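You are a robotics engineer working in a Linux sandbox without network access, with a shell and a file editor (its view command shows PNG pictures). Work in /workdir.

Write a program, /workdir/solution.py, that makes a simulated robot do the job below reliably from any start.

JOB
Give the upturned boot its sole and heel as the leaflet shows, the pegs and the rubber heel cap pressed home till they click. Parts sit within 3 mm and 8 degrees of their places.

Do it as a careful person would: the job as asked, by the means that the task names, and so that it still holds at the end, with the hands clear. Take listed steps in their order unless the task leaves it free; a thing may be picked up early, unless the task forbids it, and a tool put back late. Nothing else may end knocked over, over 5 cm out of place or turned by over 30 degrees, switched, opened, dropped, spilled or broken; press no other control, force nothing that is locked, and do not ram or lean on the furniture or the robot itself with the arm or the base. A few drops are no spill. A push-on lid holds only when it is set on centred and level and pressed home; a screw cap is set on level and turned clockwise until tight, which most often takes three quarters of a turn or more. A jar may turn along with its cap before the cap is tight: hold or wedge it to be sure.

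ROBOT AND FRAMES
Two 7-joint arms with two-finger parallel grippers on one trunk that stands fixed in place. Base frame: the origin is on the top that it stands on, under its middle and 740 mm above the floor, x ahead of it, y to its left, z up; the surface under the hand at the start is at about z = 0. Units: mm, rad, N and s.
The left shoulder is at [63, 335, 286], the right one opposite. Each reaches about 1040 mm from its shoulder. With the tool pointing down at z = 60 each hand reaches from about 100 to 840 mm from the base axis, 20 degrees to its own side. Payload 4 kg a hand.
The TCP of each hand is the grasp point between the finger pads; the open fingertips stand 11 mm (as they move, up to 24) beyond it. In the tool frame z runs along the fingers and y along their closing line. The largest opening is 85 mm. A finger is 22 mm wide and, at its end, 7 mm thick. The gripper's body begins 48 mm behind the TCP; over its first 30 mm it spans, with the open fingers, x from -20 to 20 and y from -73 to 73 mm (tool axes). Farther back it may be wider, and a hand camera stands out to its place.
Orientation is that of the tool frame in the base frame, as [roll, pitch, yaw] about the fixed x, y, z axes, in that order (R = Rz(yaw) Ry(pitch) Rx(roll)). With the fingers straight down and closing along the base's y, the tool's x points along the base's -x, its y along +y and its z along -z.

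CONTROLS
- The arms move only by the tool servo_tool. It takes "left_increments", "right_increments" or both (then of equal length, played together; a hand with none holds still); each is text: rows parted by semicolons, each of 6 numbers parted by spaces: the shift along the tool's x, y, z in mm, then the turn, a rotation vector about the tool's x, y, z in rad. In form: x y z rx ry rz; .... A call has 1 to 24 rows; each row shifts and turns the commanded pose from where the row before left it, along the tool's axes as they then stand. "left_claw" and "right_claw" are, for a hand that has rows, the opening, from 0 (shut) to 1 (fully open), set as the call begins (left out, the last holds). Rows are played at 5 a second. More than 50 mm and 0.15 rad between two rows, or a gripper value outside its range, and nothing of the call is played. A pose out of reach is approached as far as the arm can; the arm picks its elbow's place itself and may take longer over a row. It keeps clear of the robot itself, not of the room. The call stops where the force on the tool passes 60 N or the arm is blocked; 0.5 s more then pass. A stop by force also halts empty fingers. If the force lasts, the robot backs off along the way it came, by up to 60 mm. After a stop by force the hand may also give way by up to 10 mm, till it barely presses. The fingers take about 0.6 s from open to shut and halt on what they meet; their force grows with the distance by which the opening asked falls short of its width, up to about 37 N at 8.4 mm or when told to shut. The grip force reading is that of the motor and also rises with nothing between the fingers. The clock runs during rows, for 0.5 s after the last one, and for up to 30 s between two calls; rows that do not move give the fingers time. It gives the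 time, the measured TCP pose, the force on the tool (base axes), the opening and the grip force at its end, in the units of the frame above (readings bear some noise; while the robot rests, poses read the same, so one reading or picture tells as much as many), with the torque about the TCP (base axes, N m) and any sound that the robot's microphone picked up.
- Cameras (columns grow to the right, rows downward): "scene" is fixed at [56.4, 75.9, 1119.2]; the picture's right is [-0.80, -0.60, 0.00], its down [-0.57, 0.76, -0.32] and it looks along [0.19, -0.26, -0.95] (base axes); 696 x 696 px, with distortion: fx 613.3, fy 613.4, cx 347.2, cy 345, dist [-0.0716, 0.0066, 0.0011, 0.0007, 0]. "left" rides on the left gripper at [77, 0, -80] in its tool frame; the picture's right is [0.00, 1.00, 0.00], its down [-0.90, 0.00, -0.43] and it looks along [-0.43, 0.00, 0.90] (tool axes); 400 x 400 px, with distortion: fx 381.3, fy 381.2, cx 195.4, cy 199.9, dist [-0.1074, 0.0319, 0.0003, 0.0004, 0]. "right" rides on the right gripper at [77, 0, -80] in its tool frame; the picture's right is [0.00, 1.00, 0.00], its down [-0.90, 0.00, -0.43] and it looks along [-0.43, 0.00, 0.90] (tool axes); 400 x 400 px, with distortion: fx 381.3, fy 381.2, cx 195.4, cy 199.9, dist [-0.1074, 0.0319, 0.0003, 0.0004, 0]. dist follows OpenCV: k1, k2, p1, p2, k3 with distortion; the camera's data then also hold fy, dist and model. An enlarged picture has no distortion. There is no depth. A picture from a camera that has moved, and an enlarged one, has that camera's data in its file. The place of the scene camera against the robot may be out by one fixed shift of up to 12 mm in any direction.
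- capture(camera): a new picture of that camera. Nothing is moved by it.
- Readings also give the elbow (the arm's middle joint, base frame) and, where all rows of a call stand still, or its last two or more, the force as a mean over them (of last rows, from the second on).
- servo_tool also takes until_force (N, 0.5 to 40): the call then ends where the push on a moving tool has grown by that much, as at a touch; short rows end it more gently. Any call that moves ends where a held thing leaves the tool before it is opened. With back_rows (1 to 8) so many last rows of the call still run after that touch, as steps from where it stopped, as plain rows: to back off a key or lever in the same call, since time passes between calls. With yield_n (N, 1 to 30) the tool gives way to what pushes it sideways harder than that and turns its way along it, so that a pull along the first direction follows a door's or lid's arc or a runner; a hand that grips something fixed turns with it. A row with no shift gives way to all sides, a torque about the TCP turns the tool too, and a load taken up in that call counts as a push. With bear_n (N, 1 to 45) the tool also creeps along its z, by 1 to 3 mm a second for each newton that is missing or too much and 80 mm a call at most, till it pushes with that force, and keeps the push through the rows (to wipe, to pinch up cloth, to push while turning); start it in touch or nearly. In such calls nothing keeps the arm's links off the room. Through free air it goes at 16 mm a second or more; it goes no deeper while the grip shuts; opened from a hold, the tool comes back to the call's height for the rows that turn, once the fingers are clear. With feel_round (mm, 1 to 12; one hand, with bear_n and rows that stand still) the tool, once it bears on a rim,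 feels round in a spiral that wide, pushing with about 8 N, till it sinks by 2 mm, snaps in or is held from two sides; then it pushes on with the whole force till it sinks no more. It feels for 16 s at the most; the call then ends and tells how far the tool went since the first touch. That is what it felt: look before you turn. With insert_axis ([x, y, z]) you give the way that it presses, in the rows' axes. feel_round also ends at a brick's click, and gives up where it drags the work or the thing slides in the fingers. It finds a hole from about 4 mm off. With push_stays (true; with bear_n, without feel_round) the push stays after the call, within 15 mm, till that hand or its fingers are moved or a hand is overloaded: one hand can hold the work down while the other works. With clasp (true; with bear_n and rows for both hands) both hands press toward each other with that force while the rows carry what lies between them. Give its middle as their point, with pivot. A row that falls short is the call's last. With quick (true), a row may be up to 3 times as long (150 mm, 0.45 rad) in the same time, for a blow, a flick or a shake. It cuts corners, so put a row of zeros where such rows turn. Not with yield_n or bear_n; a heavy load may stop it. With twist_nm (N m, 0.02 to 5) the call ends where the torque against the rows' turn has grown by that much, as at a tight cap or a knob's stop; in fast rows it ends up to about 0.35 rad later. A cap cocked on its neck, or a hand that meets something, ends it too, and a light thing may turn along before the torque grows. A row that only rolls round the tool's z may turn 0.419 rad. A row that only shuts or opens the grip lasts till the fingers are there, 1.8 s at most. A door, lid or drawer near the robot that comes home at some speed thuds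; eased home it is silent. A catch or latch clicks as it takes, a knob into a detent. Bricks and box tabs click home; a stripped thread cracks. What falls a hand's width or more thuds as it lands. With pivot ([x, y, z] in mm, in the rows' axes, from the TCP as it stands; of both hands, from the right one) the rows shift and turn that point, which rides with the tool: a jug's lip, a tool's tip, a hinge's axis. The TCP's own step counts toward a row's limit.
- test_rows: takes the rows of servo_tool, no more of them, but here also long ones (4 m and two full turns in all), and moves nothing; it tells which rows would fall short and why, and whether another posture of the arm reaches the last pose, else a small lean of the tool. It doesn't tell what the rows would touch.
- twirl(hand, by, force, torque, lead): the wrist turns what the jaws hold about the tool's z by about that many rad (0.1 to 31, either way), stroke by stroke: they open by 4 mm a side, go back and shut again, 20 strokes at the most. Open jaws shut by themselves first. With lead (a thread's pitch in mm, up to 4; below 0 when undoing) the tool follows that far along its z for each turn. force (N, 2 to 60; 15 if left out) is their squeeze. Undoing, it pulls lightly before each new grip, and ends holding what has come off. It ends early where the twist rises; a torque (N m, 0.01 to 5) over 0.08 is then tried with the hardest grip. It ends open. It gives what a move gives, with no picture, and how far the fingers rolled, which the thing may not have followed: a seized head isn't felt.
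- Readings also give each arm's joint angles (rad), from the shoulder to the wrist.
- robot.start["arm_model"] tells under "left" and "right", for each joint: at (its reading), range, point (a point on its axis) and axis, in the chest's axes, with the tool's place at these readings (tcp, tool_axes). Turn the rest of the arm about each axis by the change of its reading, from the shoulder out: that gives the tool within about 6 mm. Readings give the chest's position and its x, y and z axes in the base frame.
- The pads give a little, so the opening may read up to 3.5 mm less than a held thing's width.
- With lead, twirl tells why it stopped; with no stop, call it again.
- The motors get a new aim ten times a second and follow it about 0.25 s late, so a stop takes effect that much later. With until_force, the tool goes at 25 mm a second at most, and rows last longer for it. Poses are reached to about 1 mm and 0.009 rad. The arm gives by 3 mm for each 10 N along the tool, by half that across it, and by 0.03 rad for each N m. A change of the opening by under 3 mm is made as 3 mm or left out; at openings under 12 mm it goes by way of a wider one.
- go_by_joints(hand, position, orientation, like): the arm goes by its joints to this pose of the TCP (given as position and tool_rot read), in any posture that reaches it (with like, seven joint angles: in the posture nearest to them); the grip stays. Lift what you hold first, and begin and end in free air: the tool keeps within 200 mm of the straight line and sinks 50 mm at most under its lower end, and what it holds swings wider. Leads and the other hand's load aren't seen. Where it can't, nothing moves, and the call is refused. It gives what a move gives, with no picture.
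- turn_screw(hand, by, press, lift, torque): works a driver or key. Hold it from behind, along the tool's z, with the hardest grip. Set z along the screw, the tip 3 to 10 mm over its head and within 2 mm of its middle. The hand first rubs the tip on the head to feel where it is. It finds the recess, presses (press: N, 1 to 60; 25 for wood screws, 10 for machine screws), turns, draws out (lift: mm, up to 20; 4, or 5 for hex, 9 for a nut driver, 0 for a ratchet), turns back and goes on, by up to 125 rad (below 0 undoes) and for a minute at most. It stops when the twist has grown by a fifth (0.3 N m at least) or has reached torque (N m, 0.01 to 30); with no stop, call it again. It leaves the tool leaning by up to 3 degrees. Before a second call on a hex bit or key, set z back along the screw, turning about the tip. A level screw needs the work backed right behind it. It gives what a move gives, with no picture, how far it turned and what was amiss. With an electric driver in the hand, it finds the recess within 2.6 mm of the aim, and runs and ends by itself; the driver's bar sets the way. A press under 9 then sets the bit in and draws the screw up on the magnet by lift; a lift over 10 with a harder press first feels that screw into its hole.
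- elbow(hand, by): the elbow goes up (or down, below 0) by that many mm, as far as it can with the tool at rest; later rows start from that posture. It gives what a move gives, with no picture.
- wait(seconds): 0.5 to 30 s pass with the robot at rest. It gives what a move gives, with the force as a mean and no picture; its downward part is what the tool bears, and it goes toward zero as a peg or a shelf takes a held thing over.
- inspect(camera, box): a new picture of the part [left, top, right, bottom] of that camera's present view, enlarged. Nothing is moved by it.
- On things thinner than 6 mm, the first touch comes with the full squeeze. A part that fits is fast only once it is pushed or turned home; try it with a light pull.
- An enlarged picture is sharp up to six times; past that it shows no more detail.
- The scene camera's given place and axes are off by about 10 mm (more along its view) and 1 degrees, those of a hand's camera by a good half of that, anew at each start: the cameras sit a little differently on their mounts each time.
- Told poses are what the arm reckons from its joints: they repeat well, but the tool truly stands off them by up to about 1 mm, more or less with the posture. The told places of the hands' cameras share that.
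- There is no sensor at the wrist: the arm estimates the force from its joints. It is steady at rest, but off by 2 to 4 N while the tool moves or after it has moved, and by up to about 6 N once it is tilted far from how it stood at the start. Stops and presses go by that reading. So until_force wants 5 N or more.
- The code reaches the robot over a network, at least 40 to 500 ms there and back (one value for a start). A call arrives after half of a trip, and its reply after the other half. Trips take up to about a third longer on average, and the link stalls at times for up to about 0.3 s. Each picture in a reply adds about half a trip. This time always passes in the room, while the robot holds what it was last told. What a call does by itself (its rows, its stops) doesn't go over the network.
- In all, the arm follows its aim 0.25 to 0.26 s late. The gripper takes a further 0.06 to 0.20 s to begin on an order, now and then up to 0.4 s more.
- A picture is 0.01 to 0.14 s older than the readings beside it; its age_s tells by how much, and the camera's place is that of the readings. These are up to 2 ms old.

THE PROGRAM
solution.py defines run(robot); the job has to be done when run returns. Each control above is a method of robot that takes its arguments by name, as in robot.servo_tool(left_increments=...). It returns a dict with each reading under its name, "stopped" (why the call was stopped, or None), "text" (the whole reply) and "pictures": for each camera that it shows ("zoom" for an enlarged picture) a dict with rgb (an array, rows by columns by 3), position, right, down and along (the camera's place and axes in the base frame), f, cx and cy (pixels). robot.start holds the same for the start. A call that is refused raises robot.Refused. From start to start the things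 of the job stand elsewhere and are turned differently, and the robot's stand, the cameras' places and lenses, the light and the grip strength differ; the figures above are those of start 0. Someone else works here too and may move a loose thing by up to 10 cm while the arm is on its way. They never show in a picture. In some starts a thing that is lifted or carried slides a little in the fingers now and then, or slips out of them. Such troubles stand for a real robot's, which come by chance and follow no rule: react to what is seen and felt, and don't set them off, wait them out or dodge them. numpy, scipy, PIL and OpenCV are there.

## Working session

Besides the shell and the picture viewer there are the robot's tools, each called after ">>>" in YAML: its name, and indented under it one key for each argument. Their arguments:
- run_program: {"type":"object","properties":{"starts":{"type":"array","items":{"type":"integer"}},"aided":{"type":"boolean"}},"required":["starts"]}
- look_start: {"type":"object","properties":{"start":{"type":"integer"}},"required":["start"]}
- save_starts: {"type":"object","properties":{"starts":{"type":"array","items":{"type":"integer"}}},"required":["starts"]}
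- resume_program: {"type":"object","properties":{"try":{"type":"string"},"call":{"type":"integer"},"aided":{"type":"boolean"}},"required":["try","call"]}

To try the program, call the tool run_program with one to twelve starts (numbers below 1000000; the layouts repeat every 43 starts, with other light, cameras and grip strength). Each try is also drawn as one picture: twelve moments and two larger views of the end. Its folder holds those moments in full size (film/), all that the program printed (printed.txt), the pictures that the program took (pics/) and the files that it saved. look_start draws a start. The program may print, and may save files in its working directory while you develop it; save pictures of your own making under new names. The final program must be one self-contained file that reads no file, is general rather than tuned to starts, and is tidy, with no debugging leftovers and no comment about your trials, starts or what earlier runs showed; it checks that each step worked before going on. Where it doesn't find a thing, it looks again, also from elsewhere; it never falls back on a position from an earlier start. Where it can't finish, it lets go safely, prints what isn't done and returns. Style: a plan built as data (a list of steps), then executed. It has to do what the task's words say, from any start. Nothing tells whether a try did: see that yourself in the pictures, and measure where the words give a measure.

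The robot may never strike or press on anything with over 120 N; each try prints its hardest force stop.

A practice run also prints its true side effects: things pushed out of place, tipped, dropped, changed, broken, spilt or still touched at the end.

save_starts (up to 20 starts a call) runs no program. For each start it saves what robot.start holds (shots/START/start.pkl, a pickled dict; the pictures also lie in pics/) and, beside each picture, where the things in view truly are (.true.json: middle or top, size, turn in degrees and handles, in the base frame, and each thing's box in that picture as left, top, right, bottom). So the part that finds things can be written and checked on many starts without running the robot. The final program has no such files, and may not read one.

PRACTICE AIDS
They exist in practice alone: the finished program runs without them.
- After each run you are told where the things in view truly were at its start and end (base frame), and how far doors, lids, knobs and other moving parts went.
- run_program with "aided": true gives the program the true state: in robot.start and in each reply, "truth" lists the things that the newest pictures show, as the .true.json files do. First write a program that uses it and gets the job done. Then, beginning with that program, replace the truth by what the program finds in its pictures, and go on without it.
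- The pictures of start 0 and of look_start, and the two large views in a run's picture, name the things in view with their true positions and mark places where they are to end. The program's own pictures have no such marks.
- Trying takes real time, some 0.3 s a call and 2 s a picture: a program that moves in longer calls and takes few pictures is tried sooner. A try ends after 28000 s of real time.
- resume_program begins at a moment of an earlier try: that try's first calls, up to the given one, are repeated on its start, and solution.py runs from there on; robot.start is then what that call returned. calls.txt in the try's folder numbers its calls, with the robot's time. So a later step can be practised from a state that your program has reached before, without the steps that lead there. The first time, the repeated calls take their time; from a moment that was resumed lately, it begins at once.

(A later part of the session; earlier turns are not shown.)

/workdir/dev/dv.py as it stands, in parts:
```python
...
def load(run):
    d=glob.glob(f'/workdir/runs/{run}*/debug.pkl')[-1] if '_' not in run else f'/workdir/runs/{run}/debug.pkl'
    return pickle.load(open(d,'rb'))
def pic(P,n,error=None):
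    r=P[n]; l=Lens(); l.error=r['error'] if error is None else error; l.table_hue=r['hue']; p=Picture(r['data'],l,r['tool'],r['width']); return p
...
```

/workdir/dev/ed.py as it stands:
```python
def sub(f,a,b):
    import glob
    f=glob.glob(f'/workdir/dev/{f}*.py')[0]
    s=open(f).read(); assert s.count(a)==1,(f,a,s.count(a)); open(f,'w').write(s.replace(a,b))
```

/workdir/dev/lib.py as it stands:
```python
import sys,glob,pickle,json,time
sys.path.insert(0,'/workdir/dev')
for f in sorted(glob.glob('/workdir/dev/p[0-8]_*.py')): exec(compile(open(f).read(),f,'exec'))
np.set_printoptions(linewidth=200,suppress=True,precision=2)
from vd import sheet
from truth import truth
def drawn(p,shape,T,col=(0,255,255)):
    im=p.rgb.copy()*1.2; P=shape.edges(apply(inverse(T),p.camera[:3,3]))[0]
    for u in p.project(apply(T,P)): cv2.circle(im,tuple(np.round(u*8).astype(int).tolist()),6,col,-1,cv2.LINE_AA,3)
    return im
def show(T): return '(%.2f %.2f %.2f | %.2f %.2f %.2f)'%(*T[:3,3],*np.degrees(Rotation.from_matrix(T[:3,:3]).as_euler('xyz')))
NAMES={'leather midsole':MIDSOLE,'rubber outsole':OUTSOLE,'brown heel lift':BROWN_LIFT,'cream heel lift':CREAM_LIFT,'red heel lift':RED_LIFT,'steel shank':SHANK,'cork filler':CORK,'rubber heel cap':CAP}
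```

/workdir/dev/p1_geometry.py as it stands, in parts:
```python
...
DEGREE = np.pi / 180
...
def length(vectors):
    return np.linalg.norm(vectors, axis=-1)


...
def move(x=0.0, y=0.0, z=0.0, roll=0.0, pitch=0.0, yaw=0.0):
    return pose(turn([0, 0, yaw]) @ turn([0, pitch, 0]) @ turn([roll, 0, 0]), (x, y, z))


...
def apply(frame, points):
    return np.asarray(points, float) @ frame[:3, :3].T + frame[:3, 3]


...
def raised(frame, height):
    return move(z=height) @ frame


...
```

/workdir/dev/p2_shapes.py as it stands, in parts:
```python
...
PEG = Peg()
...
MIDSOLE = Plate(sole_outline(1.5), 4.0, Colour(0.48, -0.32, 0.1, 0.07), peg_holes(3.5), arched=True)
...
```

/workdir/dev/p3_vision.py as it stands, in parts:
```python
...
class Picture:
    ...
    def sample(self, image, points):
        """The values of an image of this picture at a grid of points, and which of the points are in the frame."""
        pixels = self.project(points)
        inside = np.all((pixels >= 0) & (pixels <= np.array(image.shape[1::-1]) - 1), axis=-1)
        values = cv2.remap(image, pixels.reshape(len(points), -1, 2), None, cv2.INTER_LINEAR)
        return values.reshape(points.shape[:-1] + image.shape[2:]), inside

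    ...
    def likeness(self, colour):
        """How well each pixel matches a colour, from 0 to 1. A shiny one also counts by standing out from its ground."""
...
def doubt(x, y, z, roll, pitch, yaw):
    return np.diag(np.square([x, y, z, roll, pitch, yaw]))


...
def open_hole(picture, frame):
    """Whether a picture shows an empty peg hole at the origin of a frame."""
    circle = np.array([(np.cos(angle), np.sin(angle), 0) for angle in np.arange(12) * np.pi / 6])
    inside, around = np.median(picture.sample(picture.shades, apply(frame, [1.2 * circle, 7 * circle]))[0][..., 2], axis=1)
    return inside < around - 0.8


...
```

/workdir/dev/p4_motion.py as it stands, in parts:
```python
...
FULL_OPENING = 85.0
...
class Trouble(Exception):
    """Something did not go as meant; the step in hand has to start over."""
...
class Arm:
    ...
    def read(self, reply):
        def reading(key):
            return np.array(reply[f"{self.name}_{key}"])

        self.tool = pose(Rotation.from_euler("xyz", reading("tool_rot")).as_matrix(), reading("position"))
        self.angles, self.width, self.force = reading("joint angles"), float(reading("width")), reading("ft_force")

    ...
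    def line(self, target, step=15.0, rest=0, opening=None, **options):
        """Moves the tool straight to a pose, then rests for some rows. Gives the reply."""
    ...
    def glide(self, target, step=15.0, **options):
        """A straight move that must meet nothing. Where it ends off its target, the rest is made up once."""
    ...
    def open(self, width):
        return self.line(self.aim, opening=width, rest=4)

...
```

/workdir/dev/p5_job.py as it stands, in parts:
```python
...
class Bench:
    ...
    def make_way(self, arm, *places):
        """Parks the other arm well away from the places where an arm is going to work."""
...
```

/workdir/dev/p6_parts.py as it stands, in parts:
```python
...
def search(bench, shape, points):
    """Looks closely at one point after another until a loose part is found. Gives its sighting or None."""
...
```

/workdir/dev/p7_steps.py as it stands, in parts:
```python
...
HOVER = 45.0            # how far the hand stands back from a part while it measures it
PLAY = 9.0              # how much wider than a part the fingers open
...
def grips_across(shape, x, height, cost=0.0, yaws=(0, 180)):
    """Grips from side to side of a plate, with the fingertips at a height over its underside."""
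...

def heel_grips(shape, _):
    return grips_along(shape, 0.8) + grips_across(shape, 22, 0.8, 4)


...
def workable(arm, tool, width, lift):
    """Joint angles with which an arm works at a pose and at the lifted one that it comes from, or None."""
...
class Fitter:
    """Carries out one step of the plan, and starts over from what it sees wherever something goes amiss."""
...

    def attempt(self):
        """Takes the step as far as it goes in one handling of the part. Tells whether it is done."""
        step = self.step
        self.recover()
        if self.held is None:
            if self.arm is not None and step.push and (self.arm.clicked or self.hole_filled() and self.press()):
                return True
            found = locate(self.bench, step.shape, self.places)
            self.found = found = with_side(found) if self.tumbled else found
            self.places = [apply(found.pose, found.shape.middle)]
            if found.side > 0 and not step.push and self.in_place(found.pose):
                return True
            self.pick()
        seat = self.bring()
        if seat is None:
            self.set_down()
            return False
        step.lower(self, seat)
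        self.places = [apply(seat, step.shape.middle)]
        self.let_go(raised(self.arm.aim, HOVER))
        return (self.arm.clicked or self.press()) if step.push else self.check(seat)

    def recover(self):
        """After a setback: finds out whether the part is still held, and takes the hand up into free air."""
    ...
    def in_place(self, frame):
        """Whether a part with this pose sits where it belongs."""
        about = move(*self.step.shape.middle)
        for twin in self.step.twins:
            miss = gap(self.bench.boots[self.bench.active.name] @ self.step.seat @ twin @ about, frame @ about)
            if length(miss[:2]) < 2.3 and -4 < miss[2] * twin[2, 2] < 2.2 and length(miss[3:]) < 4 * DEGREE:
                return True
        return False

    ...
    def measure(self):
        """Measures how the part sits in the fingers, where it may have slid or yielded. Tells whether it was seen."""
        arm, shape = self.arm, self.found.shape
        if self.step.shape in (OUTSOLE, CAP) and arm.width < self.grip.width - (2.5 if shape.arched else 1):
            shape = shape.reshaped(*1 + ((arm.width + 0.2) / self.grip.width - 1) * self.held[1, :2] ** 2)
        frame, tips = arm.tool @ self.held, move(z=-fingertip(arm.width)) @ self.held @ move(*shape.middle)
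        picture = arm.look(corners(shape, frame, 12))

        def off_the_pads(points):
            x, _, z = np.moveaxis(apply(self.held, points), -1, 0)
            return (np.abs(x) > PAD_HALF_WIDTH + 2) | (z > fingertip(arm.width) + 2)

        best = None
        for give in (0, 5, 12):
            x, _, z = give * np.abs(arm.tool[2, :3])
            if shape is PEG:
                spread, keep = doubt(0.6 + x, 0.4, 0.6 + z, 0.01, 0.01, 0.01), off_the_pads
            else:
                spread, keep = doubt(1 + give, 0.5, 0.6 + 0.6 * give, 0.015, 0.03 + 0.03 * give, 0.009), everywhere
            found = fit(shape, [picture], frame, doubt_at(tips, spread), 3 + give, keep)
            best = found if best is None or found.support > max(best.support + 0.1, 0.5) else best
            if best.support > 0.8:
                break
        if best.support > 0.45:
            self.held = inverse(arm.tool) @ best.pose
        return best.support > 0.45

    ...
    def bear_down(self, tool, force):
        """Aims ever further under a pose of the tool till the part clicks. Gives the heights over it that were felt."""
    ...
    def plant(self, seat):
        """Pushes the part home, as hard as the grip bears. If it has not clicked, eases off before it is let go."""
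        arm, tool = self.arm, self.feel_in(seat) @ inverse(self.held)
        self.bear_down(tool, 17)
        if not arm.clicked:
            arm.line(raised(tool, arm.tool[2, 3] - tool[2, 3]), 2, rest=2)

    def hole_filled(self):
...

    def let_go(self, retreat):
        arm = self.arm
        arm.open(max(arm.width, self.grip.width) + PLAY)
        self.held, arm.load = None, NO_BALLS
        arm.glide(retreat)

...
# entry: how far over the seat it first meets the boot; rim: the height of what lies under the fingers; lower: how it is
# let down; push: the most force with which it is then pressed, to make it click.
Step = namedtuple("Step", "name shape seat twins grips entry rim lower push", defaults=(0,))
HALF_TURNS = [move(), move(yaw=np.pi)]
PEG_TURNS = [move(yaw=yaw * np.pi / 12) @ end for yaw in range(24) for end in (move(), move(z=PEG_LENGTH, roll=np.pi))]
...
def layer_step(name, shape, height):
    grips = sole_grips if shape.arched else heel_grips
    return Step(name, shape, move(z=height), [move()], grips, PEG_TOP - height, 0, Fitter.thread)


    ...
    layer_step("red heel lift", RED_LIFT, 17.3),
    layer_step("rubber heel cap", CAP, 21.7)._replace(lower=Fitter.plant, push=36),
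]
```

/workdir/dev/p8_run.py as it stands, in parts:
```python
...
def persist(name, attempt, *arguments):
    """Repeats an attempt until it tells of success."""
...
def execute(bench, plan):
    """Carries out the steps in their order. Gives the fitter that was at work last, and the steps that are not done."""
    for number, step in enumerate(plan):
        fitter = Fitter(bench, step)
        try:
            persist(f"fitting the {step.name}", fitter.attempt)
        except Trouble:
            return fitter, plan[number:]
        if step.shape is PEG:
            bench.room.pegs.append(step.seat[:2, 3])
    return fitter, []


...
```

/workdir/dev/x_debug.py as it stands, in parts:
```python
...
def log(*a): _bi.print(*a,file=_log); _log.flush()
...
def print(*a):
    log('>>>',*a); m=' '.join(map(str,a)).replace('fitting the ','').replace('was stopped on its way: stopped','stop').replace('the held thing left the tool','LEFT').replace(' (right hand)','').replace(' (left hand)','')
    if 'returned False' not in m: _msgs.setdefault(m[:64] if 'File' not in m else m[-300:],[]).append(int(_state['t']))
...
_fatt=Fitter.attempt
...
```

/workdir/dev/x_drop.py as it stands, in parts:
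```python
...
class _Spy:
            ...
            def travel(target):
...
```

```bash
cd /workdir && cat dev/x_debug.py dev/x_drop.py dev/lg.sh dev/off.py dev/dv2.py build.sh; cat dev/ed.py; ls; ls tries | tail -20
```

```text
# ---- development harness
import warnings as _w; _w.simplefilter('ignore')
import pickle as _pk, time as _time, traceback as _tb, builtins as _bi
np.set_printoptions(linewidth=200, suppress=True, precision=2)
_log=open('log.txt','w'); _state={'t':0,'calls':0}; _sum=[]
def log(*a): _bi.print(*a,file=_log); _log.flush()
_msgs={}
def print(*a):
    log('>>>',*a); m=' '.join(map(str,a)).replace('fitting the ','').replace('was stopped on its way: stopped','stop').replace('the held thing left the tool','LEFT').replace(' (right hand)','').replace(' (left hand)','')
    if 'returned False' not in m: _msgs.setdefault(m[:64] if 'File' not in m else m[-300:],[]).append(int(_state['t']))
def show(T): return '(%.2f %.2f %.2f | %.2f %.2f %.2f)'%(*T[:3,3],*np.degrees(Rotation.from_matrix(T[:3,:3]).as_euler('xyz')))
_NAME={id(v):k for k,v in list(globals().items()) if isinstance(v,(Plate,Peg))}
_pics=[]; _fits=[]; _rooms=[]
_pinit=Picture.__init__
def _init(self,data,lens,tool=None,width=None,*a,**k):
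    _pinit(self,data,lens,tool,width,*a,**k); self.n=len(_pics)
    _pics.append(dict(data=data,tool=tool,width=width,error=lens.error.copy(),hue=lens.table_hue.copy()))
Picture.__init__=_init
_fit=fit
def fit(shape,picture,guess,guess_doubt,*a,**k):
    f=_fit(shape,picture,guess,guess_doubt,*a,**k)
    _fits.append((_NAME.get(id(shape)),[p.n for p in picture],guess,guess_doubt,tuple(f),[p.lens.error.copy() for p in picture],a[0] if a else 4))
    g=gap(guess@move(*shape.middle),f.pose@move(*shape.middle))
    log('   fit%d %s p%s %s sup %.2f moved %s'%(len(_fits)-1,_NAME.get(id(shape)),[p.n for p in picture],show(f.pose),f.support,g*[1,1,1,57.3,57.3,57.3]))
    return f
_call=Arm.call
def _c(self,control,**a):
    try: r=_call(self,control,**a)
    except Refusal as e:
        print('refused'); log('  REFUSED',e,show(self.tool),self.angles,{k:np.round(v,2) for k,v in a.items() if k in ('position','orientation','like')}); raise
    self._last=(control,a,r); _state['t']=r['t']; _state['calls']+=1; return r
Arm.call=_c
def _wrap(name):
    f=getattr(Arm,name)
    def g(self,target,*a,**k):
        try: return f(self,target,*a,**k)
        finally:
            if hasattr(self,'_last'):
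                c,aa,r=self._last; e=gap(target,self.tool)
                extra=' '.join(l for l in r['text'].split('\n') if not l.startswith(('left_','right_','left joints','right joints','chest','t:','stopped')))
                log('  %s %s t%.0f #%d %s err %s w%.1f/%.0f F%s %s %s %s'%(self.name[0],name,r['t'],_state['calls']+len(_pics)-2,target[:3,3].round(1),e*[1,1,1,57.3,57.3,57.3],self.width,r[self.name+'_grip_force'],self.force.round(0),{a:(round(float(b),1) if np.isscalar(b) else '') for a,b in k.items() if a!='rest'} or '',(r['stopped'] or '')[:150],extra))
    setattr(Arm,name,g)
_wrap('line'); _wrap('travel')
_route=Arm.route
def _ro(self,target):
    t=_time.time(); r=_route(self,target)
    if r is None or len(r)>3 or _time.time()-t>2: log('   route',self.name,r and len(r),'cpu %.1f'%(_time.time()-t))
    if r is None: _pk.dump((dict(vars(self.room)),{a.name:(a.aim,a.angles,a.width,a.load) for a in (self,self.other)},self.name,target),open('noroute%d.pkl'%min(len(_rooms),3),'wb')); _rooms.append(0)
    return r
Arm.route=_ro
def _dumpstate(b,name):
    st=dict(call=_state['calls']+len(_pics)-2+_state.get('offset',0),room=dict(vars(b.room)),boots=b.boots,active=b.active.name,unseen=b.unseen,
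        overviews=[(_pics[p.n]['data'],'left' if p.lens is b.left.lens else 'right',p.tool,p.width,p.clear.astype(np.float16)) for p in b.overviews],
        arms={n:dict(aim=a.aim,barred=a.barred,lens=dict(vars(a.lens))) for n,a in b.arms.items()})
    _states[name]=st; return st['call']
_states={}
_finit=Fitter.__init__
def _fi(self,bench,step):
    log('STEP',step.name,'call',_dumpstate(bench,step.name)); _finit(self,bench,step)
Fitter.__init__=_fi
_fatt=Fitter.attempt
def _fa(self):
    r=_fatt(self)
    if not r: print(self.step.name+': attempt returned False')
    return r
Fitter.attempt=_fa
_fin=Fitter.feel_in
def _fe(self,seat):
    p=_fin(self,seat); d=(p-seat)[:2,3]; log('  depth %.1f'%(seat[2,3]+self.step.entry-(self.arm.tool@self.held)[2,3]))
    if length(d)>0: print(self.step.name+': probe %s'%d.round(1))
    return p
Fitter.feel_in=_fe
_cg=Fitter.choose_grip
def _cgw(self):
    t=_time.time(); out=_cg(self); log('  grip',out[0].name,show(out[1].tool),'pitch',out[1].pitch,'cost %.1f'%out[1].cost,'side',self.found.side,'cpu %.1f'%(_time.time()-t)); return out
Fitter.choose_grip=_cgw
for _n in ('set_down','press'):
    def _w(self,_f=getattr(Fitter,_n),_n=_n):
        print(self.step.name+': '+_n); return _f(self)
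    setattr(Fitter,_n,_w)
class _Proxy:
    def __init__(s,robot,start): s._r=robot; s.start=start
    def __getattr__(s,k): return getattr(s._r,k)
def restore(robot,run,name):
    states,start=_pk.load(open(f'/workdir/runs/{run}/states.pkl','rb')); st=states[name]
    b=Bench(_Proxy(robot,start)); vars(b.room).update(st['room']); b.boots=st['boots']; b.active=b.arms[st['active']]; b.unseen=st['unseen']
    for n,a in b.arms.items():
        if n+'_position' in robot.start: a.read(robot.start)
        a.aim=st['arms'][n]['aim']; a.barred=st['arms'][n]['barred']; vars(a.lens).update(st['arms'][n]['lens'])
    for data,n,tool,width,clear in st['overviews']:
        p=Picture(data,b.arms[n].lens,tool,width); p.clear=np.float32(clear); b.overviews.append(p)
    for a in b.arms.values(): a.call('wait',seconds=0.5)
    _state['start']=start
    return b,PLAN[[s.name for s in PLAN].index(name):]
def auto(robot,*runs):
    best=[]
    for run in runs:
        states,start=_pk.load(open(f'/workdir/runs/{run}/states.pkl','rb'))
        for name,st in states.items():
            best.append((sum(length(np.array(robot.start[n+'_position'])-st['arms'][n]['aim'][:3,3]) for n in ('left','right') if n+'_position' in robot.start),run,name))
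    d,run,name=min(best); _bi.print(run,name,round(d,1))
    return restore(robot,run,name)
ATTEMPTS=7
_run=globals().get('experiment',run)
def run(robot):
    t=_time.time()
    try: _run(robot)
    except Exception: print(_tb.format_exc()[-700:])
    _pk.dump((_pics,_fits),open('debug.pkl','wb')); _pk.dump((_states,_state.get('start',dict(robot.start))),open('states.pkl','wb')); _bi.print(' | '.join('%s @%d%s'%(m,ts[0],'x%d'%len(ts) if len(ts)>1 else '') for m,ts in _msgs.items()))


# ---- forced drops (practice only)
_DROP=dict(p=1.0,names='')
_truth={}
class _Spy:
    def __init__(s,r): s._r=r
    def __getattr__(s,k):
        v=getattr(s._r,k)
        if k not in ('capture','inspect'): return v
        def f(**a):
            r=v(**a); t=r.get('truth')
            if t is not None: _truth['now']=t['things'] if isinstance(t,dict) and 'things' in t else t
            return r
        return f
def _true(step):
    key='peg' if step.shape is PEG else step.name
    try: return ' '.join('%s y%d t%d'%(t['centre'],t['yaw'],t['tilt']) for t in _truth.get('now',[]) if key in t['name'] and 'block' not in t['name'])
    except Exception as e: return str(_truth.get('now'))[:200]
_bring=Fitter.bring
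def _br(self):
    arm=self.arm; rng=_truth['rng']
    if not hasattr(self,'_dropped'):
        self._dropped=True
        if rng.random()<_DROP['p'] and __import__('re').search(_DROP['names'],self.step.name):
            def travel(target):
                del arm.travel
                route=arm.route(target)
                if route is None: return arm.travel(target)
                stops=[arm.angles]+[s.angles for s in route]; u=rng.uniform(0.1,0.85)*len(route); k=int(u)
                for s in route[:k]: arm.travel(s.tool)
                tool=arm.linkage.forward(stops[k]+(u-k)*(stops[k+1]-stops[k]))[0]
                t2=raised(tool,15)@move(0,0,0,*rng.normal(0,0.25,2))
                arm.travel(t2 if arm.posture(t2,8) is not None and arm.route(t2) else tool)
                arm.open(max(arm.width,self.grip.width)+14); arm.open(max(self.grip.width-self.grip.squeeze,0))
                log('  FORCED DROP at',show(arm.tool)); raise Trouble('drop')
            arm.travel=travel
    try: return _bring(self)
    finally: vars(arm).pop('travel',None)
Fitter.bring=_br
_cg0=Fitter.choose_grip
def _cg1(self):
    log('  TRUTH',_true(self.step),'| found',apply(self.found.pose,self.found.shape.middle).round(0),'side',self.found.side); return _cg0(self)
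Fitter.choose_grip=_cg1
def experiment(robot):
    _truth['rng']=np.random.default_rng(int(abs(robot.start['pictures']['left']['rgb'].astype(int).sum()))+_DROP.get('seed',0))
    bench=Bench(_Spy(robot)); prepare(bench); bad=[]
    for step in PLAN:
        fitter,undone=execute(bench,[step])
        if undone:
            bad.append(step.name); log('FAILED',step.name)
            try:
                fitter.recover()
                if fitter.held is not None: fitter.set_down()
            except Trouble: pass
            if step.shape is PEG: bench.room.pegs.append(step.seat[:2,3])
    _bi.print('FAILED:',bad)
#!/bin/sh
# lg.sh RUN_startN 'step regex' [max lines]
awk -v p="$2" '/^STEP/{on=($0~p)} on' /workdir/runs/$1/log.txt | sed -e 's/stopped in row/row/; s/(right hand)//; s/(left hand)//; s/; the commanded pose.*line, as[a-z ]*//; s/; the commanded pose is now the measured one//; s/the force on the tool changed by as much as was asked/FORCE/; s/  */ /g; s/{.until_force.: \([0-9]*\).0}/u\1/' | cut -c1-${4:-210} | head -${3:-60}
from dv import *
class Fake:
    class Refused(Exception): pass
    def __init__(s,start): s.start=start
def bench_at(run,name):
    states,start=pickle.load(open(f'/workdir/runs/{run}/states.pkl','rb')); st=states[name]
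    b=Bench(Fake(start)); vars(b.room).update(st['room']); b.boots=st['boots']; b.active=b.arms[st['active']]; b.unseen=st['unseen']
    for n,a in b.arms.items():
        a.aim=a.tool=st['arms'][n]['aim']; vars(a.lens).update(st['arms'][n]['lens']); s=a.linkage.solve(a.aim); a.angles=a.angles if s is None else s
    return b
def put(a,tool,width=None):
    a.aim=a.tool=tool; a.angles=a.linkage.solve(tool); a.width=width or a.width
from dv import *
# dv2.py run:fit run:pN ...  (brightened)
ims=[]; cache={}
for a in sys.argv[1:]:
    run,k=a.split(':'); P,F=cache.setdefault(run,None) or load(run); cache[run]=(P,F)
    if k[0]=='p': im=pic(P,int(k[1:])).rgb*1.2
    else:
        name,n,g,gd,f,e=F[int(k)][:6]; p=pic(P,n[-1],e[-1]); p.rgb=255*(p.rgb/255)**0.6; im=drawn(p,globals()[name or 'OUTSOLE'],f[0])
    im=np.ascontiguousarray(im); cv2.putText(im,a[4:],(3,16),0,0.5,(255,0,0),1); ims.append(im)
sheet(ims,'/workdir/pics/a.png',min(4,len(ims)),380,1)
#!/bin/sh
# build.sh [final|exp]
cd /workdir
case "$1" in
final) cat dev/p[0-8]_*.py > solution.py;;
drop) cat dev/p[0-8]_*.py dev/x_drop.py dev/x_debug.py > solution.py;;
exp) cat dev/p[0-8]_*.py dev/x_exp.py dev/x_debug.py > solution.py;;
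*) cat dev/p[0-8]_*.py dev/x_debug.py > solution.py;;
esac
python3 -m py_compile solution.py && wc -l solution.py
def sub(f,a,b):
    import glob
    f=glob.glob(f'/workdir/dev/{f}*.py')[0]
    s=open(f).read(); assert s.count(a)==1,(f,a,s.count(a)); open(f,'w').write(s.replace(a,b))
__pycache__
build.sh
dev
pics
runs
shots
solution.py
start0
tmp_montage.pyls: cannot access 'tries': No such file or directory
```

```bash
cd /workdir/dev && cat > /tmp/e1.py <<'EOF'
from ed import *
sub('p7','''            if length(miss[:2]) < 2.3 and -4 < miss[2] * twin[2, 2] < 2.2 and length(miss[3:]) < 4 * DEGREE:
''','''            if length(miss[:2]) < slack and -4 < miss[2] * twin[2, 2] < 2.2 and length(miss[3:]) < 4 * DEGREE:
''')
sub('p7','''        """Whether a part with this pose sits where it belongs."""
        about = move(*self.step.shape.middle)
''','''        """Whether a part with this pose sits where it belongs. A sole may still be turned in its play round the pegs."""
        about, slack = move(*self.step.shape.middle), 4.5 if self.step.shape.arched else 2.3
''')
sub('p7','''    def let_go(self, retreat):
''','''    def square_up(self):
        """Closes the fingers on the foreparts of both soles, which centres them. Tells whether they lie flush."""
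        bench, step = self.bench, self.step
        self.recover()
        choices = [(abs(grip.pitch) / 8, grip) for grip in step.grips(step.shape, None)]
        for arm, (_, grip) in product((bench.active, bench.active.other), sorted(choices, key=first)):
            tool = bench.boots[arm.name] @ step.seat @ grip.tool
            if workable(arm, tool, grip.width + PLAY, raised(tool, HOVER)) is not None:
                self.arm, self.grip = arm, grip
                bench.make_way(arm, tool[:3, 3])
                arm.travel(raised(tool, HOVER))
                arm.glide(tool, 5, opening=FULL_OPENING, until_force=8)
                arm.open(grip.width - 2)
                flush = arm.width < grip.width + 1.5
                self.let_go(raised(tool, HOVER))
                return flush
        raise Trouble("no hand can reach them")

    def let_go(self, retreat):
''')
sub('p7','''def heel_grips(shape, _):
''','''def forepart_grips(shape, _):
    return grips_across(shape, 112, -2.5)


def heel_grips(shape, _):
''')
sub('p7','''# let down; push: the most force with which it is then pressed, to make it click.
Step = namedtuple("Step", "name shape seat twins grips entry rim lower push", defaults=(0,))
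''','''# let down; push: the most force with which it is then pressed, to make it click; work: one attempt at the step.
Step = namedtuple("Step", "name shape seat twins grips entry rim lower push work", defaults=(0, Fitter.fit_part))
''')
sub('p7','''    def attempt(self):
''','''    def fit_part(self):
''')
sub('p7','''    layer_step("rubber heel cap"''','''    layer_step("alignment of the soles", MIDSOLE, 0)._replace(grips=forepart_grips, work=Fitter.square_up),
    layer_step("rubber heel cap"''')
sub('p8','''persist(f"fitting the {step.name}", fitter.attempt)''','''persist(step.name, step.work, fitter)''')
sub('x_debug','''_fatt=Fitter.attempt
def _fa(self):
    r=_fatt(self)
    if not r: print(self.step.name+': attempt returned False')
    return r
Fitter.attempt=_fa
''','''def _fa(_f):
    def g(self):
        r=_f(self)
        if not r: print(self.step.name+': attempt returned False')
        return r
    return g
PLAN=[s._replace(work=_fa(s.work)) for s in PLAN]
''')
# peg measure
sub('p7','''            x, _, z = give * np.abs(arm.tool[2, :3])
            if shape is PEG:
                spread, keep = doubt(0.6 + x, 0.4, 0.6 + z, 0.01, 0.01, 0.01), off_the_pads
''','''            if shape is PEG:
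                sag = give * np.r_[arm.tool[2, :3] * [1, 0, 1], 0, 0, 0]
                spread, keep = doubt(0.3, 0.3, 0.4, 0.01, 0.01, 0.01) + np.outer(sag, sag), off_the_pads
''')
EOF
PYTHONPATH=. python3 /tmp/e1.py; cd ..; dev/lg.sh 059_start17 'peg 3' 60
```

```text
STEP peg 3 call 89
 r travel t203 #90 [ 218.5 -146.3 186.1] err [-0.2 -0.44 -0.4 0.18 -0. -0.23] w14.8/0 F[ 0. 0. -0.] 
 r line t205 #91 [ 218.5 -146.3 186.1] err [ 0.17 -0.04 0.05 -0.04 -0. 0.2 ] w85.3/0 F[-0. 1. -1.] {'opening': 85.0} 
 fit30 PEG_BLOCK p[34] (240.39 -155.60 -0.29 | -0.02 -0.03 93.01) sup 0.99 moved [ 0.41 0.6 -0.29 -0.02 -0.03 -2.99]
 fit31 PEG_BLOCK p[35] (240.46 -155.59 -0.57 | 0.12 -0.58 92.95) sup 0.99 moved [-0.15 -0.11 -0.28 0.14 -0.54 -0.06]
 grip right (-0.03 0.05 40.14 | 180.00 10.00 -60.00) pitch -10 cost 0.0 side 1 cpu 0.6
 r travel t212 #94 [ 249.3 -192.2 87.5] err [-0.5 0.01 0.3 0.03 0.02 -0.07] w85.3/0 F[-1. -1. 0.] 
 r line t214 #95 [ 249.3 -192.2 87.5] err [-0.35 -0.02 0.37 0.03 0.02 -0.07] w14.5/0 F[-1. -1. 0.] {'opening': 15.0} 
 fit32 PEG p[36] (242.42 -195.46 3.00 | 0.12 -0.33 92.95) sup 1.00 moved [ 0.2 0.1 -0.03 -0. 0.24 0. ]
 r line t215 #97 [ 246. -193.6 66.8] err [-0.19 -0.02 0.32 0.23 0.08 -0.1 ] w14.5/0 F[-0. 0. -0.] u15 
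 r line t218 #98 [ 242.5 -195.7 43.1] err [ 0.31 0.39 0.19 0.24 0.14 -0.1 ] w14.5/0 F[-1. -1. -0.] u8 
 r line t219 #99 [ 242.5 -195.7 43.1] err [ 0.37 0.44 0.08 0.24 0.14 -0.1 ] w6.1/42 F[-1. -1. -1.] {'opening': 0.0} 
 r line t221 #100 [ 242.5 -195.7 88.1] err [ 0.06 0.5 -0.07 0.24 0.25 -0.05] w6.1/42 F[-2. 0. -1.] 
 fit33 PEG p[37] (242.00 -195.45 48.24 | 0.08 -0.52 92.93) sup 1.00 moved [ 0.14 0.26 0.04 0.06 -0.13 0.04]
 r travel t228 #104 [317.2 127. 202.7] err [ 0.51 0.27 0.65 -0.02 -0.21 0.04] w6.1/42 F[-1. 0. -0.] 
 fit34 PEG p[38] (316.58 126.89 162.02 | 0.22 -0.00 135.10) sup 0.79 moved [ 0.15 0.16 -0.02 0.05 -0.13 0.03]
 fit35 PEG p[38] (316.24 125.36 160.22 | 0.19 0.07 135.10) sup 0.93 moved [-0.67 1.49 -1.82 0.02 -0.06 0.02]
 r line t230 #106 [317.8 128.5 187.6] err [-0.17 -0.44 0.49 0.04 -0.2 0.01] w6.1/42 F[-1. 1. 0.] u10 
 r line t232 #107 [317.8 128.5 177.6] err [ 0.05 -0.29 -3.92 0. 0.32 0.12] w6.1/42 F[-1. 1. 6.] u8 
 depth 3.2
 r line t233 #108 [317.8 128.5 175.6] err [-0.03 -0.15 -5.83 -0.12 0.37 0.12] w6.1/42 F[-1. 0. 10.] u20 
 r line t234 #109 [316.5 126.2 173.2] err [ 1.44 0.19 -8.42 -0.24 0.78 0.12] w6.1/42 F[ 0. 2. 12.] u20 
 r line t235 #110 [316.1 125.5 170.8] err [ 1.27 0.28 -11.13 -0.12 0.66 0.12] w6.1/43 F[-1. 1. 16.] u20 
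 r line t237 #111 [315.7 124.7 168.4] err [ 1.45 0.17 -13.4 -0.24 0.89 0.12] w6.1/42 F[-1. 1. 19.] u20 
 r line t238 #112 [315.3 124.1 166. ] err [ 1.32 0.28 -15.1 -0.24 1.12 0.12] w6.1/42 F[-1. 0. 24.] u20 
 r line t239 #113 [315. 123.6 163.6] err [ 1.48 0.79 -16.14 -0.24 1.12 0.12] w6.1/42 F[-1. 0. 24.] u20 
 r line t242 #114 [317.8 128.5 179.2] err [ 0.33 -0.24 -1.17 0. 0.09 0.12] w6.1/42 F[-1. 1. 2.] 
 r line t243 #115 [317.8 128.5 179.2] err [ 0.5 -0.33 -0.09 0. 0.2 0.12] w14.8/0 F[-1. 1. -1.] {'opening': 15.1} 
 r line t245 #116 [317.8 128.5 224.2] err [-0.15 -0.47 0.03 0. 0.2 0.12] w14.8/0 F[-0. -0. -2.] 
>>> peg 3: press
 r travel t246 #117 [316.5 126.7 238.7] err [-0.36 -0.53 0.47 0.02 -0.29 0.01] w14.8/0 F[-1. -1. -1.] 
 r line t248 #118 [316.5 126.7 207.7] err [-0.09 0.13 0.17 0.26 0.11 0.01] w0.0/35 F[-2. -0. 0.] {'opening': 0.0} 
 r line t251 #119 [316.5 126.7 192.7] err [-0.41 -0.31 1.37 0.26 0. 0.01] w0.0/35 F[-1. -0. -0.] u20 
 r line t252 #120 [316.3 126.4 190.3] err [ 0.14 -0.18 0.87 0.26 0.11 0.01] w0.0/36 F[-1. -0. -0.] u20 
 r line t254 #121 [316.3 126.3 187.9] err [-0.34 0.55 0.27 0.26 0.11 0.01] w0.0/35 F[-1. -0. 0.] u20 
 r line t255 #122 [316.2 126.1 185.5] err [0.11 0.43 0.57 0.26 0.11 0.01] w0.0/35 F[-1. -0. 0.] u20 
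 r line t256 #123 [316.2 126.2 183.1] err [-0.22 0.67 0.27 0.26 0.11 0.01] w0.0/35 F[-1. 0. 0.] u20 
 r line t257 #124 [316.2 126.1 180.7] err [-0.01 0.36 0.87 0.26 0. 0.01] w0.0/36 F[-1. 0. 1.] u20 
 r line t258 #125 [316.3 126.3 178.3] err [0.02 0.35 0.87 0.26 0.11 0.01] w0.0/35 F[-1. 0. 0.] u20 
 r line t261 #126 [316.5 126.7 238.7] err [-0.18 0.15 1.07 0.26 0.11 0.01] w0.0/35 F[-2. -1. -2.] 
>>> peg 3: attempt returned False
 r travel t264 #127 [ 320.9 -260.1 330. ] err [-0.14 0.15 0.1 0.09 -0.17 -0.24] w0.0/35 F[-2. 1. 1.] 
 l travel t268 #128 [291.9 137.8 227.3] err [ 0.4 0.27 0.1 0.24 -0. -0.09] w85.3/0 F[2. 1. 2.] 
>>> peg 3: press
 l travel t270 #130 [316.1 125.4 238.2] err [ 0.12 0.17 0.18 0.09 -0.11 0.19] w85.3/0 F[ 2. -2. 2.] 
 l line t272 #131 [316.1 125.4 207.2] err [0.07 0.09 0.58 0.09 0. 0.19] w0.0/34 F[ 2. -3. 2.] {'opening': 0.0} 
 l line t275 #132 [316.1 125.4 192.2] err [ 0.15 -0.19 0.58 0.09 -0.11 0.19] w0.0/34 F[ 2. -0. 3.] u20 
 l line t276 #133 [315.6 125.8 189.8] err [-0.01 0.22 0.78 0.09 0. 0.19] w0.0/34 F[ 2. -1. 2.] u20 
 l line t278 #134 [315.7 125.7 187.4] err [-0.12 0.12 0.88 0.09 -0.11 0.19] w0.0/34 F[ 1. -0. 2.] u20 
 l line t279 #135 [315.7 125.7 185. ] err [-0.07 0.06 0.88 0.09 -0.11 0.19] w0.0/34 F[1. 1. 1.] u20 
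 l line t280 #136 [315.7 125.7 182.6] err [-0.02 0.15 0.88 0.09 -0.11 0.19] w0.0/34 F[1. 1. 2.] u20 
 l line t281 #137 [315.7 125.7 180.2] err [ 0.33 -0.05 0.68 0.09 -0.11 0.19] w0.0/33 F[ 2. -1. 2.] u20 
 l line t282 #138 [315.6 125.8 177.8] err [ 0.37 0.32 0.58 0.09 -0.11 0.19] w0.0/34 F[ 1. -1. 2.] u20 
 l line t284 #139 [316.1 125.4 238.2] err [-0.29 0.06 1.18 0.09 0. 0.19] w0.0/34 F[-0. 1. 0.] 
 l travel t286 #140 [294.5 136.3 265.3] err [-0.23 0.73 -0.27 0.03 -0.18 0.02] w0.0/34 F[ 0. -2. 2.] 
 l line t288 #141 [294.5 136.3 265.3] err [ 0.57 -0.13 0.12 0.02 -0.29 0.02] w84.7/0 F[ 1. -2. 2.] {'opening': 85.0} 
 r travel t292 #143 [ 389.2 -520. 660. ] err [ 0.15 1.07 -0.27 0.08 0.22 0.02] w0.0/36 F[ 0. 1. -3.] 
 l travel t294 #144 [ 229.6 -142.6 187. ] err [-0.17 -0.16 0.05 0.13 -0. -0.12] w84.7/0 F[2. 1. 1.] 
 fit36 PEG_BLOCK p[41] (238.81 -156.65 -0.20 | -0.01 0.02 92.69) sup 0.98 moved [ 0.24 0.24 -0.2 -0.01 0.02 2.69]
 fit37 PEG_BLOCK p[42] (239.13 -156.69 -0.51 | -0.04 0.54 92.72) sup 0.99 moved [ 0.09 -0.3 -0.31 -0.03 0.51 0.03]
```

```bash
cd /workdir && cat dev/dv.py; ls runs | tail -50 | tr '\n' ' '; df -h /workdir | tail -1; nproc
```

```text
from lib import *
def load(run):
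    d=glob.glob(f'/workdir/runs/{run}*/debug.pkl')[-1] if '_' not in run else f'/workdir/runs/{run}/debug.pkl'
    return pickle.load(open(d,'rb'))
def pic(P,n,error=None):
    r=P[n]; l=Lens(); l.error=r['error'] if error is None else error; l.table_hue=r['hue']; p=Picture(r['data'],l,r['tool'],r['width']); return p
if __name__=='__main__':
    P,F=load(sys.argv[1]); ims=[]
    for a in sys.argv[2:]:
        if a[0]=='p': im=pic(P,int(a[1:])).rgb*1.2
        else:
            k=0 if a[-1]=='a' else -1; name,n,g,gd,f,e=F[int(a.rstrip('a'))][:6]; im=drawn(pic(P,n[k],e[k]),globals()[name],f[0])
        im=np.ascontiguousarray(im); cv2.putText(im,a,(3,16),0,0.6,(255,0,0),2); ims.append(im)
    sheet(ims,'/workdir/pics/a.png',min(4,len(ims)),380,1)
038_start10 038_start11 038_start14 038_start15 038_start3 038_start6 038_start8 039_start14 040_start6 041_start13 041_start18 041_start20 041_start22 041_start24 041_start25 041_start26 041_start27 041_start36 041_start37 041_start5 041_start7 042_start37 043_start5 044_start20 045_start25 046_start25 047_start37 048_start25 049_start37 050_start26 051_start22 052_start37 053_start37 054_start37 055_start20 056_start22 057_start22 058_start22 059_start12 059_start16 059_start17 059_start19 059_start2 059_start21 059_start23 059_start28 059_start29 059_start30 059_start4 059_start9 /dev/vda        252G  8.0G   74G  10% /
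2
```

```bash
cd /workdir && cat > /tmp/h.py <<'EOF'
import re,glob,sys
for f in sorted(glob.glob('/workdir/runs/%s_*/log.txt'%sys.argv[1])):
    L=open(f).read().split('\n'); step=None
    for i,l in enumerate(L):
        if l.startswith('STEP'): step=l[5:].split(' call')[0]
        if l.startswith('  depth') and ('peg' in step or 'cap' in step):
            hs=[]; k=0
            for m in L[i+1:i+9]:
                if "20.0" not in m: break
                e=re.search(r'err \[\s*(\S+)\s+(\S+)\s+(\S+)',m); F=re.search(r'F\[\s*\S+\s+\S+\s+(\S+?)\]',m)
                hs.append('%.1f/%s%s'%(-float(e[3])-1-2.4*k,F[1][:-1],'*' if 'snap' in m else '')); k+=1
            print(f.split('/')[-2][9:],step[-5:],l[7:],' '.join(hs))
EOF
python3 /tmp/h.py 059
```

```text
12 peg 1  2.4 3.4/10 2.8/12 0.8/12 -4.3/8*
12 peg 2  2.9 3.9/9 3.1/9 2.6/12 -2.2/8*
12 peg 3  2.8 5.2/11 4.4/13 3.9/15 -1.3/11 -5.2/9*
12 l cap  3.7 1.0/7 0.9/10 0.5/12 -0.4/16*
16 peg 1  3.4 3.3/8 2.7/10 -1.0/8*
16 peg 2  1.8 3.9/11 0.5/7*
16 peg 3  3.4 3.3/10 3.0/12 -0.8/9*
16 l cap  3.4 1.2/5 1.2/8 1.1/11 0.2/14*
17 peg 1  2.6 4.0/9 3.2/11 -0.1/8*
17 peg 2  2.6 3.6/8 3.2/10 -0.7/7*
17 peg 3  3.2 4.8/10 5.0/12 5.3/16 5.2/19 4.5/24 3.1/24
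19 peg 1  3.2 3.7/9 3.1/10 2.6/12 -1.2/12*
19 peg 2  1.6 4.0/11 0.2/8*
19 peg 3  3.0 4.5/10 3.1/9 2.5/12 -1.2/10*
19 l cap  4.0 0.9/7 0.7/9 0.3/12 -0.2/14*
2 peg 1  3.5 3.3/10 0.5/6*
2 peg 2  3.7 3.5/9 0.6/4*
2 peg 3  3.6 3.2/9 2.6/10 2.1/12 -1.6/10*
2 l cap  3.5 1.1/4 0.8/8 0.1/13*
21 peg 1  2.6 3.9/7 3.5/9 3.1/10 -0.8/10*
21 peg 2  2.5 4.2/8 3.7/10 3.3/12 -0.4/9*
21 peg 3  2.1 0.3/11 -2.0/8*
21 l cap  3.3 1.4/6 1.3/8 1.0/11 0.2/12*
23 peg 1  3.6 2.7/9 2.4/10 -1.3/9*
23 peg 2  2.9 3.3/9 2.9/11 -0.6/8*
23 peg 3  2.1 4.0/9 3.8/11 -0.2/9*
23 l cap  3.6 1.3/6 1.1/8 0.9/11 0.1/14*
28 peg 1  2.9 3.8/12 2.8/11 1.9/13 -3.2/9*
28 peg 2  3.5 3.2/9 3.0/10 0.9/12 -3.1/7*
28 peg 3  2.3 3.2/9 1.9/11 -1.8/8*
28 l cap  3.1 1.4/7 1.3/10 0.4/11*
29 peg 1  2.6 3.8/10 3.3/12 -0.3/8*
29 peg 2  2.4 3.5/11 3.0/13 -0.4/11*
29 peg 3  3.5 3.1/10 -0.5/7*
29 l cap  3.8 1.0/5 0.8/7 0.5/9 -0.2/11*
30 peg 1  3.1 4.1/7 2.9/8 2.4/11 -1.4/8*
30 peg 2  2.4 3.8/8 3.1/8 2.6/11 -1.0/8*
30 peg 3  3.0 4.4/7 3.6/8 2.9/11 -0.8/10*
4 peg 1  3.0 3.5/8 3.0/9 -0.8/9*
4 peg 2  3.0 3.6/10 3.1/12 -0.4/9*
4 peg 3  3.3 4.1/10 0.3/7*
4 l cap  3.7 1.2/3 1.1/6 0.7/8 -0.0/12*
9 peg 1  3.2 4.3/7 3.2/8 2.7/11 -1.1/10*
9 peg 2  2.7 4.0/7 3.3/8 2.9/9 -0.9/8*
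9 peg 3  2.1 3.9/9 3.4/10 -0.6/8*
9 l cap  3.2 1.6/6 1.5/7 1.2/10 0.2/11*
```

```bash
cd /workdir/dev && cat > /tmp/e1.py <<'EOF'
from ed import *
sub('p7','''        self.bear_down(tool, 17)
        if not arm.clicked:
            arm.line(raised(tool, arm.tool[2, 3] - tool[2, 3]), 2, rest=2)
''','''        heights = self.bear_down(tool, 17)[:4]
        if not arm.clicked:
            arm.line(raised(tool, arm.tool[2, 3] - tool[2, 3]), 2, rest=2)
            if heights and heights[-1] > max(heights[0] - 0.7, 2.5):
                raise Trouble("it did not go in")
''')
EOF
PYTHONPATH=. python3 /tmp/e1.py; cat > /tmp/blk.py <<'EOF'
from dv import *
import re
rows=[]
for d in sorted(glob.glob('/workdir/runs/059_*')+glob.glob('/workdir/runs/041_*')):
    run=d.split('/')[-1]
    try: P,F=load(run)
    except Exception as e: continue
    for k,f in enumerate(F):
        if f[0]=='PEG_BLOCK' and f[6]==3 and f[4][2]>0.6:
            p=pic(P,f[1][-1],f[5][-1]); fr=f[4][0]; like=p.likeness(PEG.colour)
            out=[]
            for x in (-40,0,40):
                axis=apply(fr,[(x,0,z) for z in np.linspace(18,36,19)])
                v,ins=p.sample(like,axis[:,None]); 
                sh=p.sample(p.shades,axis[:,None])[0][:,0]
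                ring=apply(fr,[(x+9*np.cos(a),9*np.sin(a),16) for a in np.arange(12)*np.pi/6])
                g=np.median(p.sample(p.shades,ring[:,None])[0][:,0],axis=0)
                out.append('%s %.2f %.2f'%('o' if open_hole(p,fr@move(x,0,16)) else 'P',v.mean(),np.median(sh[:,0]-sh[:,1])-(g[0]-g[1])))
            print(run,k,' | '.join(out))
EOF
cd /workdir/dev && cat lib.py | head -20; ../build.sh >/dev/null; PYTHONPATH=. python3 /tmp/blk.py
```

```text
import sys,glob,pickle,json,time
sys.path.insert(0,'/workdir/dev')
for f in sorted(glob.glob('/workdir/dev/p[0-8]_*.py')): exec(compile(open(f).read(),f,'exec'))
np.set_printoptions(linewidth=200,suppress=True,precision=2)
from vd import sheet
from truth import truth
def drawn(p,shape,T,col=(0,255,255)):
    im=p.rgb.copy()*1.2; P=shape.edges(apply(inverse(T),p.camera[:3,3]))[0]
    for u in p.project(apply(T,P)): cv2.circle(im,tuple(np.round(u*8).astype(int).tolist()),6,col,-1,cv2.LINE_AA,3)
    return im
def show(T): return '(%.2f %.2f %.2f | %.2f %.2f %.2f)'%(*T[:3,3],*np.degrees(Rotation.from_matrix(T[:3,:3]).as_euler('xyz')))
NAMES={'leather midsole':MIDSOLE,'rubber outsole':OUTSOLE,'brown heel lift':BROWN_LIFT,'cream heel lift':CREAM_LIFT,'red heel lift':RED_LIFT,'steel shank':SHANK,'cork filler':CORK,'rubber heel cap':CAP}Traceback (most recent call last):
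  File "/tmp/blk.py", line 1, in <module>
    from dv import *
  File "/workdir/dev/dv.py", line 1, in <module>
    from lib import *
  File "/workdir/dev/lib.py", line 3, in <module>
    for f in sorted(glob.glob('/workdir/dev/p[0-8]_*.py')): exec(compile(open(f).read(),f,'exec'))
                                                            ~~~~^^^^^^^^^^^^^^^^^^^^^^^^^^^^^^^^^^
  File "/workdir/dev/p1_geometry.py", line 9, in <module>
    import cv2
ModuleNotFoundError: No module named 'cv2'
```

```bash
cd /workdir/dev && echo $PYTHONPATH; cp /tmp/blk.py t_blk.py; python3 t_blk.py 2>&1 | tail -90 | awk '{printf "%s   ", $0; if (NR%2==0) print ""}' | sed 's/_start/_/g'
```

```text
041_13 26 P 0.98 0.57 | P 1.00 0.62 | o 0.01 -0.01   041_13 33 P 0.98 0.59 | o 0.01 0.02 | o 0.01 -0.01   
041_18 22 P 0.85 0.56 | P 0.99 0.59 | P 0.97 0.60   041_18 29 P 0.89 0.56 | P 0.92 0.60 | o 0.01 -0.01   
041_18 34 P 0.84 0.54 | o 0.00 -0.13 | o 0.01 -0.06   041_20 21 P 0.91 0.54 | P 0.99 0.61 | P 0.96 0.60   
041_20 26 P 0.86 0.56 | P 0.96 0.56 | o 0.01 0.03   041_20 33 P 0.84 0.57 | o 0.02 -0.00 | o 0.01 -0.00   
041_22 21 P 0.93 0.59 | P 0.94 0.58 | P 0.90 0.60   041_22 28 P 0.76 0.57 | o 0.68 0.65 | o 0.01 -0.00   
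041_22 33 o 0.01 -0.03 | P 0.99 0.63 | o 0.01 -0.01   041_24 20 P 0.91 0.55 | P 0.94 0.62 | P 0.92 0.61   
041_24 25 P 0.82 0.60 | P 0.81 0.61 | o 0.01 -0.01   041_24 32 P 0.93 0.55 | o 0.01 -0.04 | o 0.01 -0.04   
041_25 21 P 0.84 0.56 | P 0.98 0.57 | P 0.97 0.59   041_25 26 P 0.75 0.52 | P 0.95 0.62 | o 0.01 -0.01   
041_25 31 P 0.69 0.53 | o 0.01 0.01 | o 0.01 -0.03   041_25 41 o 0.01 0.03 | o 0.01 0.01 | o 0.01 -0.03   
041_25 58 o 0.01 0.02 | o 0.01 0.01 | o 0.01 -0.02   041_25 79 o 0.01 0.02 | o 0.01 0.03 | o 0.01 -0.02   
041_25 96 o 0.01 -0.03 | o 0.00 -0.01 | o 0.00 -0.02   041_25 99 o 0.01 -0.03 | o 0.00 0.03 | o 0.01 0.03   
041_25 102 o 0.01 -0.02 | o 0.01 0.01 | o 0.01 -0.01   041_25 104 o 0.01 0.02 | o 0.01 0.02 | o 0.01 -0.03   
041_25 107 o 0.01 0.01 | o 0.01 0.02 | o 0.01 -0.02   041_25 110 o 0.01 0.01 | o 0.01 0.02 | o 0.01 -0.02   
041_25 113 o 0.01 -0.02 | o 0.01 0.01 | o 0.01 -0.02   041_26 21 P 0.96 0.62 | P 0.98 0.62 | P 0.93 0.59   
041_26 26 P 0.86 0.57 | P 0.90 0.59 | o 0.01 -0.00   041_26 31 P 0.56 0.50 | o 0.01 0.02 | o 0.01 -0.01   
041_27 21 P 0.96 0.58 | P 0.95 0.62 | P 0.92 0.60   041_27 26 P 0.98 0.58 | P 1.00 0.64 | o 0.01 -0.05   
041_27 33 P 0.99 0.60 | o 0.01 -0.03 | o 0.01 -0.07   041_36 21 P 0.92 0.61 | P 0.97 0.60 | P 0.94 0.59   
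041_36 26 P 0.84 0.57 | P 0.87 0.60 | o 0.01 -0.00   041_36 33 P 0.61 0.49 | o 0.02 0.05 | o 0.01 -0.01   
041_37 21 P 0.92 0.55 | P 0.98 0.60 | P 0.98 0.59   041_37 28 P 0.55 0.49 | P 0.90 0.60 | o 0.01 -0.00   
041_37 33 P 0.57 0.49 | o 0.02 0.03 | o 0.01 -0.01   041_37 41 o 0.01 0.03 | o 0.01 0.03 | o 0.01 -0.01   
041_37 57 o 0.01 -0.01 | o 0.01 0.01 | o 0.01 -0.02   041_37 76 o 0.01 -0.03 | o 0.00 -0.10 | o 0.01 0.00   
041_5 22 P 0.88 0.57 | P 0.94 0.61 | P 0.97 0.61   041_5 27 o 0.01 0.04 | P 0.94 0.60 | P 0.98 0.61   
041_5 32 o 0.01 0.07 | P 0.93 0.60 | o 0.01 0.00   041_7 13 P 0.83 0.56 | P 0.95 0.58 | P 0.91 0.60   
041_7 20 o 0.75 0.56 | o 0.74 0.58 | o 0.01 0.00   041_7 29 P 0.85 0.56 | o 0.01 0.01 | o 0.01 -0.02   
059_12 21 P 0.82 0.61 | P 0.89 0.60 | P 0.95 0.56   059_12 26 P 0.95 0.61 | P 0.99 0.63 | o 0.00 0.03   
059_12 31 P 0.85 0.59 | o 0.00 -0.00 | o 0.01 0.02   059_16 30 P 0.87 0.59 | P 0.93 0.59 | P 0.94 0.59   
059_16 35 P 0.94 0.59 | P 0.99 0.61 | o 0.01 0.01   059_16 40 o 0.84 0.56 | o 0.01 0.00 | o 0.01 0.00   
059_16 44 P 0.83 0.56 | o 0.01 0.00 | o 0.01 0.00   059_17 21 P 0.95 0.59 | P 0.98 0.61 | P 0.95 0.59   
059_17 26 P 0.86 0.55 | P 0.97 0.59 | o 0.01 -0.05   059_17 31 P 0.84 0.54 | o 0.00 -0.01 | o 0.01 -0.00   
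059_17 37 o 0.01 0.04 | o 0.01 0.03 | o 0.01 0.01   059_17 45 o 0.01 0.01 | o 0.01 0.02 | o 0.01 -0.00   
059_17 79 o 0.01 -0.04 | o 0.01 -0.07 | o 0.01 0.04   059_17 96 o 0.01 -0.07 | o 0.00 -0.14 | o 0.01 -0.02   
059_19 21 P 0.96 0.63 | P 0.96 0.63 | P 0.92 0.62   059_19 30 P 0.97 0.63 | P 0.99 0.64 | o 0.01 -0.01   
059_19 39 P 0.95 0.62 | o 0.00 0.15 | o 0.01 0.06   059_2 22 P 0.88 0.58 | P 0.96 0.57 | P 0.89 0.57   
059_2 27 o 0.01 0.00 | P 0.94 0.60 | P 0.91 0.66   059_2 32 o 0.01 0.00 | o 0.01 -0.00 | P 0.82 0.66   
059_21 20 P 0.91 0.60 | P 0.89 0.61 | P 0.92 0.60   059_21 39 P 0.95 0.59 | P 0.98 0.61 | o 0.01 0.00   
059_21 44 P 0.93 0.57 | o 0.00 0.13 | o 0.00 -0.08   059_21 49 o 0.01 -0.01 | o 0.00 0.01 | o 0.01 -0.02   
059_23 21 P 0.93 0.62 | P 0.97 0.59 | P 0.93 0.58   059_23 27 P 0.86 0.58 | P 0.88 0.58 | o 0.01 0.00   
059_23 32 P 0.72 0.51 | o 0.00 -0.09 | o 0.01 -0.04   059_28 21 P 0.90 0.54 | P 0.99 0.62 | P 0.99 0.60   
059_28 26 o 0.75 0.60 | P 0.82 0.60 | o 0.01 -0.00   059_28 31 P 0.90 0.56 | o 0.00 -0.02 | o 0.00 -0.10   
059_29 21 P 0.62 0.50 | P 0.95 0.61 | P 0.98 0.62   059_29 26 P 0.77 0.59 | P 0.82 0.59 | o 0.01 -0.01   
059_29 31 P 0.92 0.56 | o 0.00 0.02 | o 0.00 -0.06   059_30 20 P 0.91 0.58 | P 0.96 0.57 | P 0.93 0.59   
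059_30 29 P 0.81 0.54 | P 0.95 0.55 | o 0.01 0.01   059_30 34 P 0.79 0.53 | o 0.00 -0.01 | o 0.01 -0.00   
059_4 22 P 0.92 0.58 | P 0.96 0.62 | P 0.92 0.59   059_4 27 o 0.80 0.59 | P 0.82 0.62 | o 0.01 -0.00   
059_4 32 P 0.95 0.57 | o 0.00 0.05 | o 0.01 -0.03   059_9 20 P 0.96 0.60 | P 0.92 0.60 | P 0.93 0.58   
059_9 25 P 0.96 0.57 | P 0.99 0.60 | o 0.01 0.01   059_9 30 P 0.95 0.60 | o 0.00 -0.02 | o 0.01 -0.02   
```

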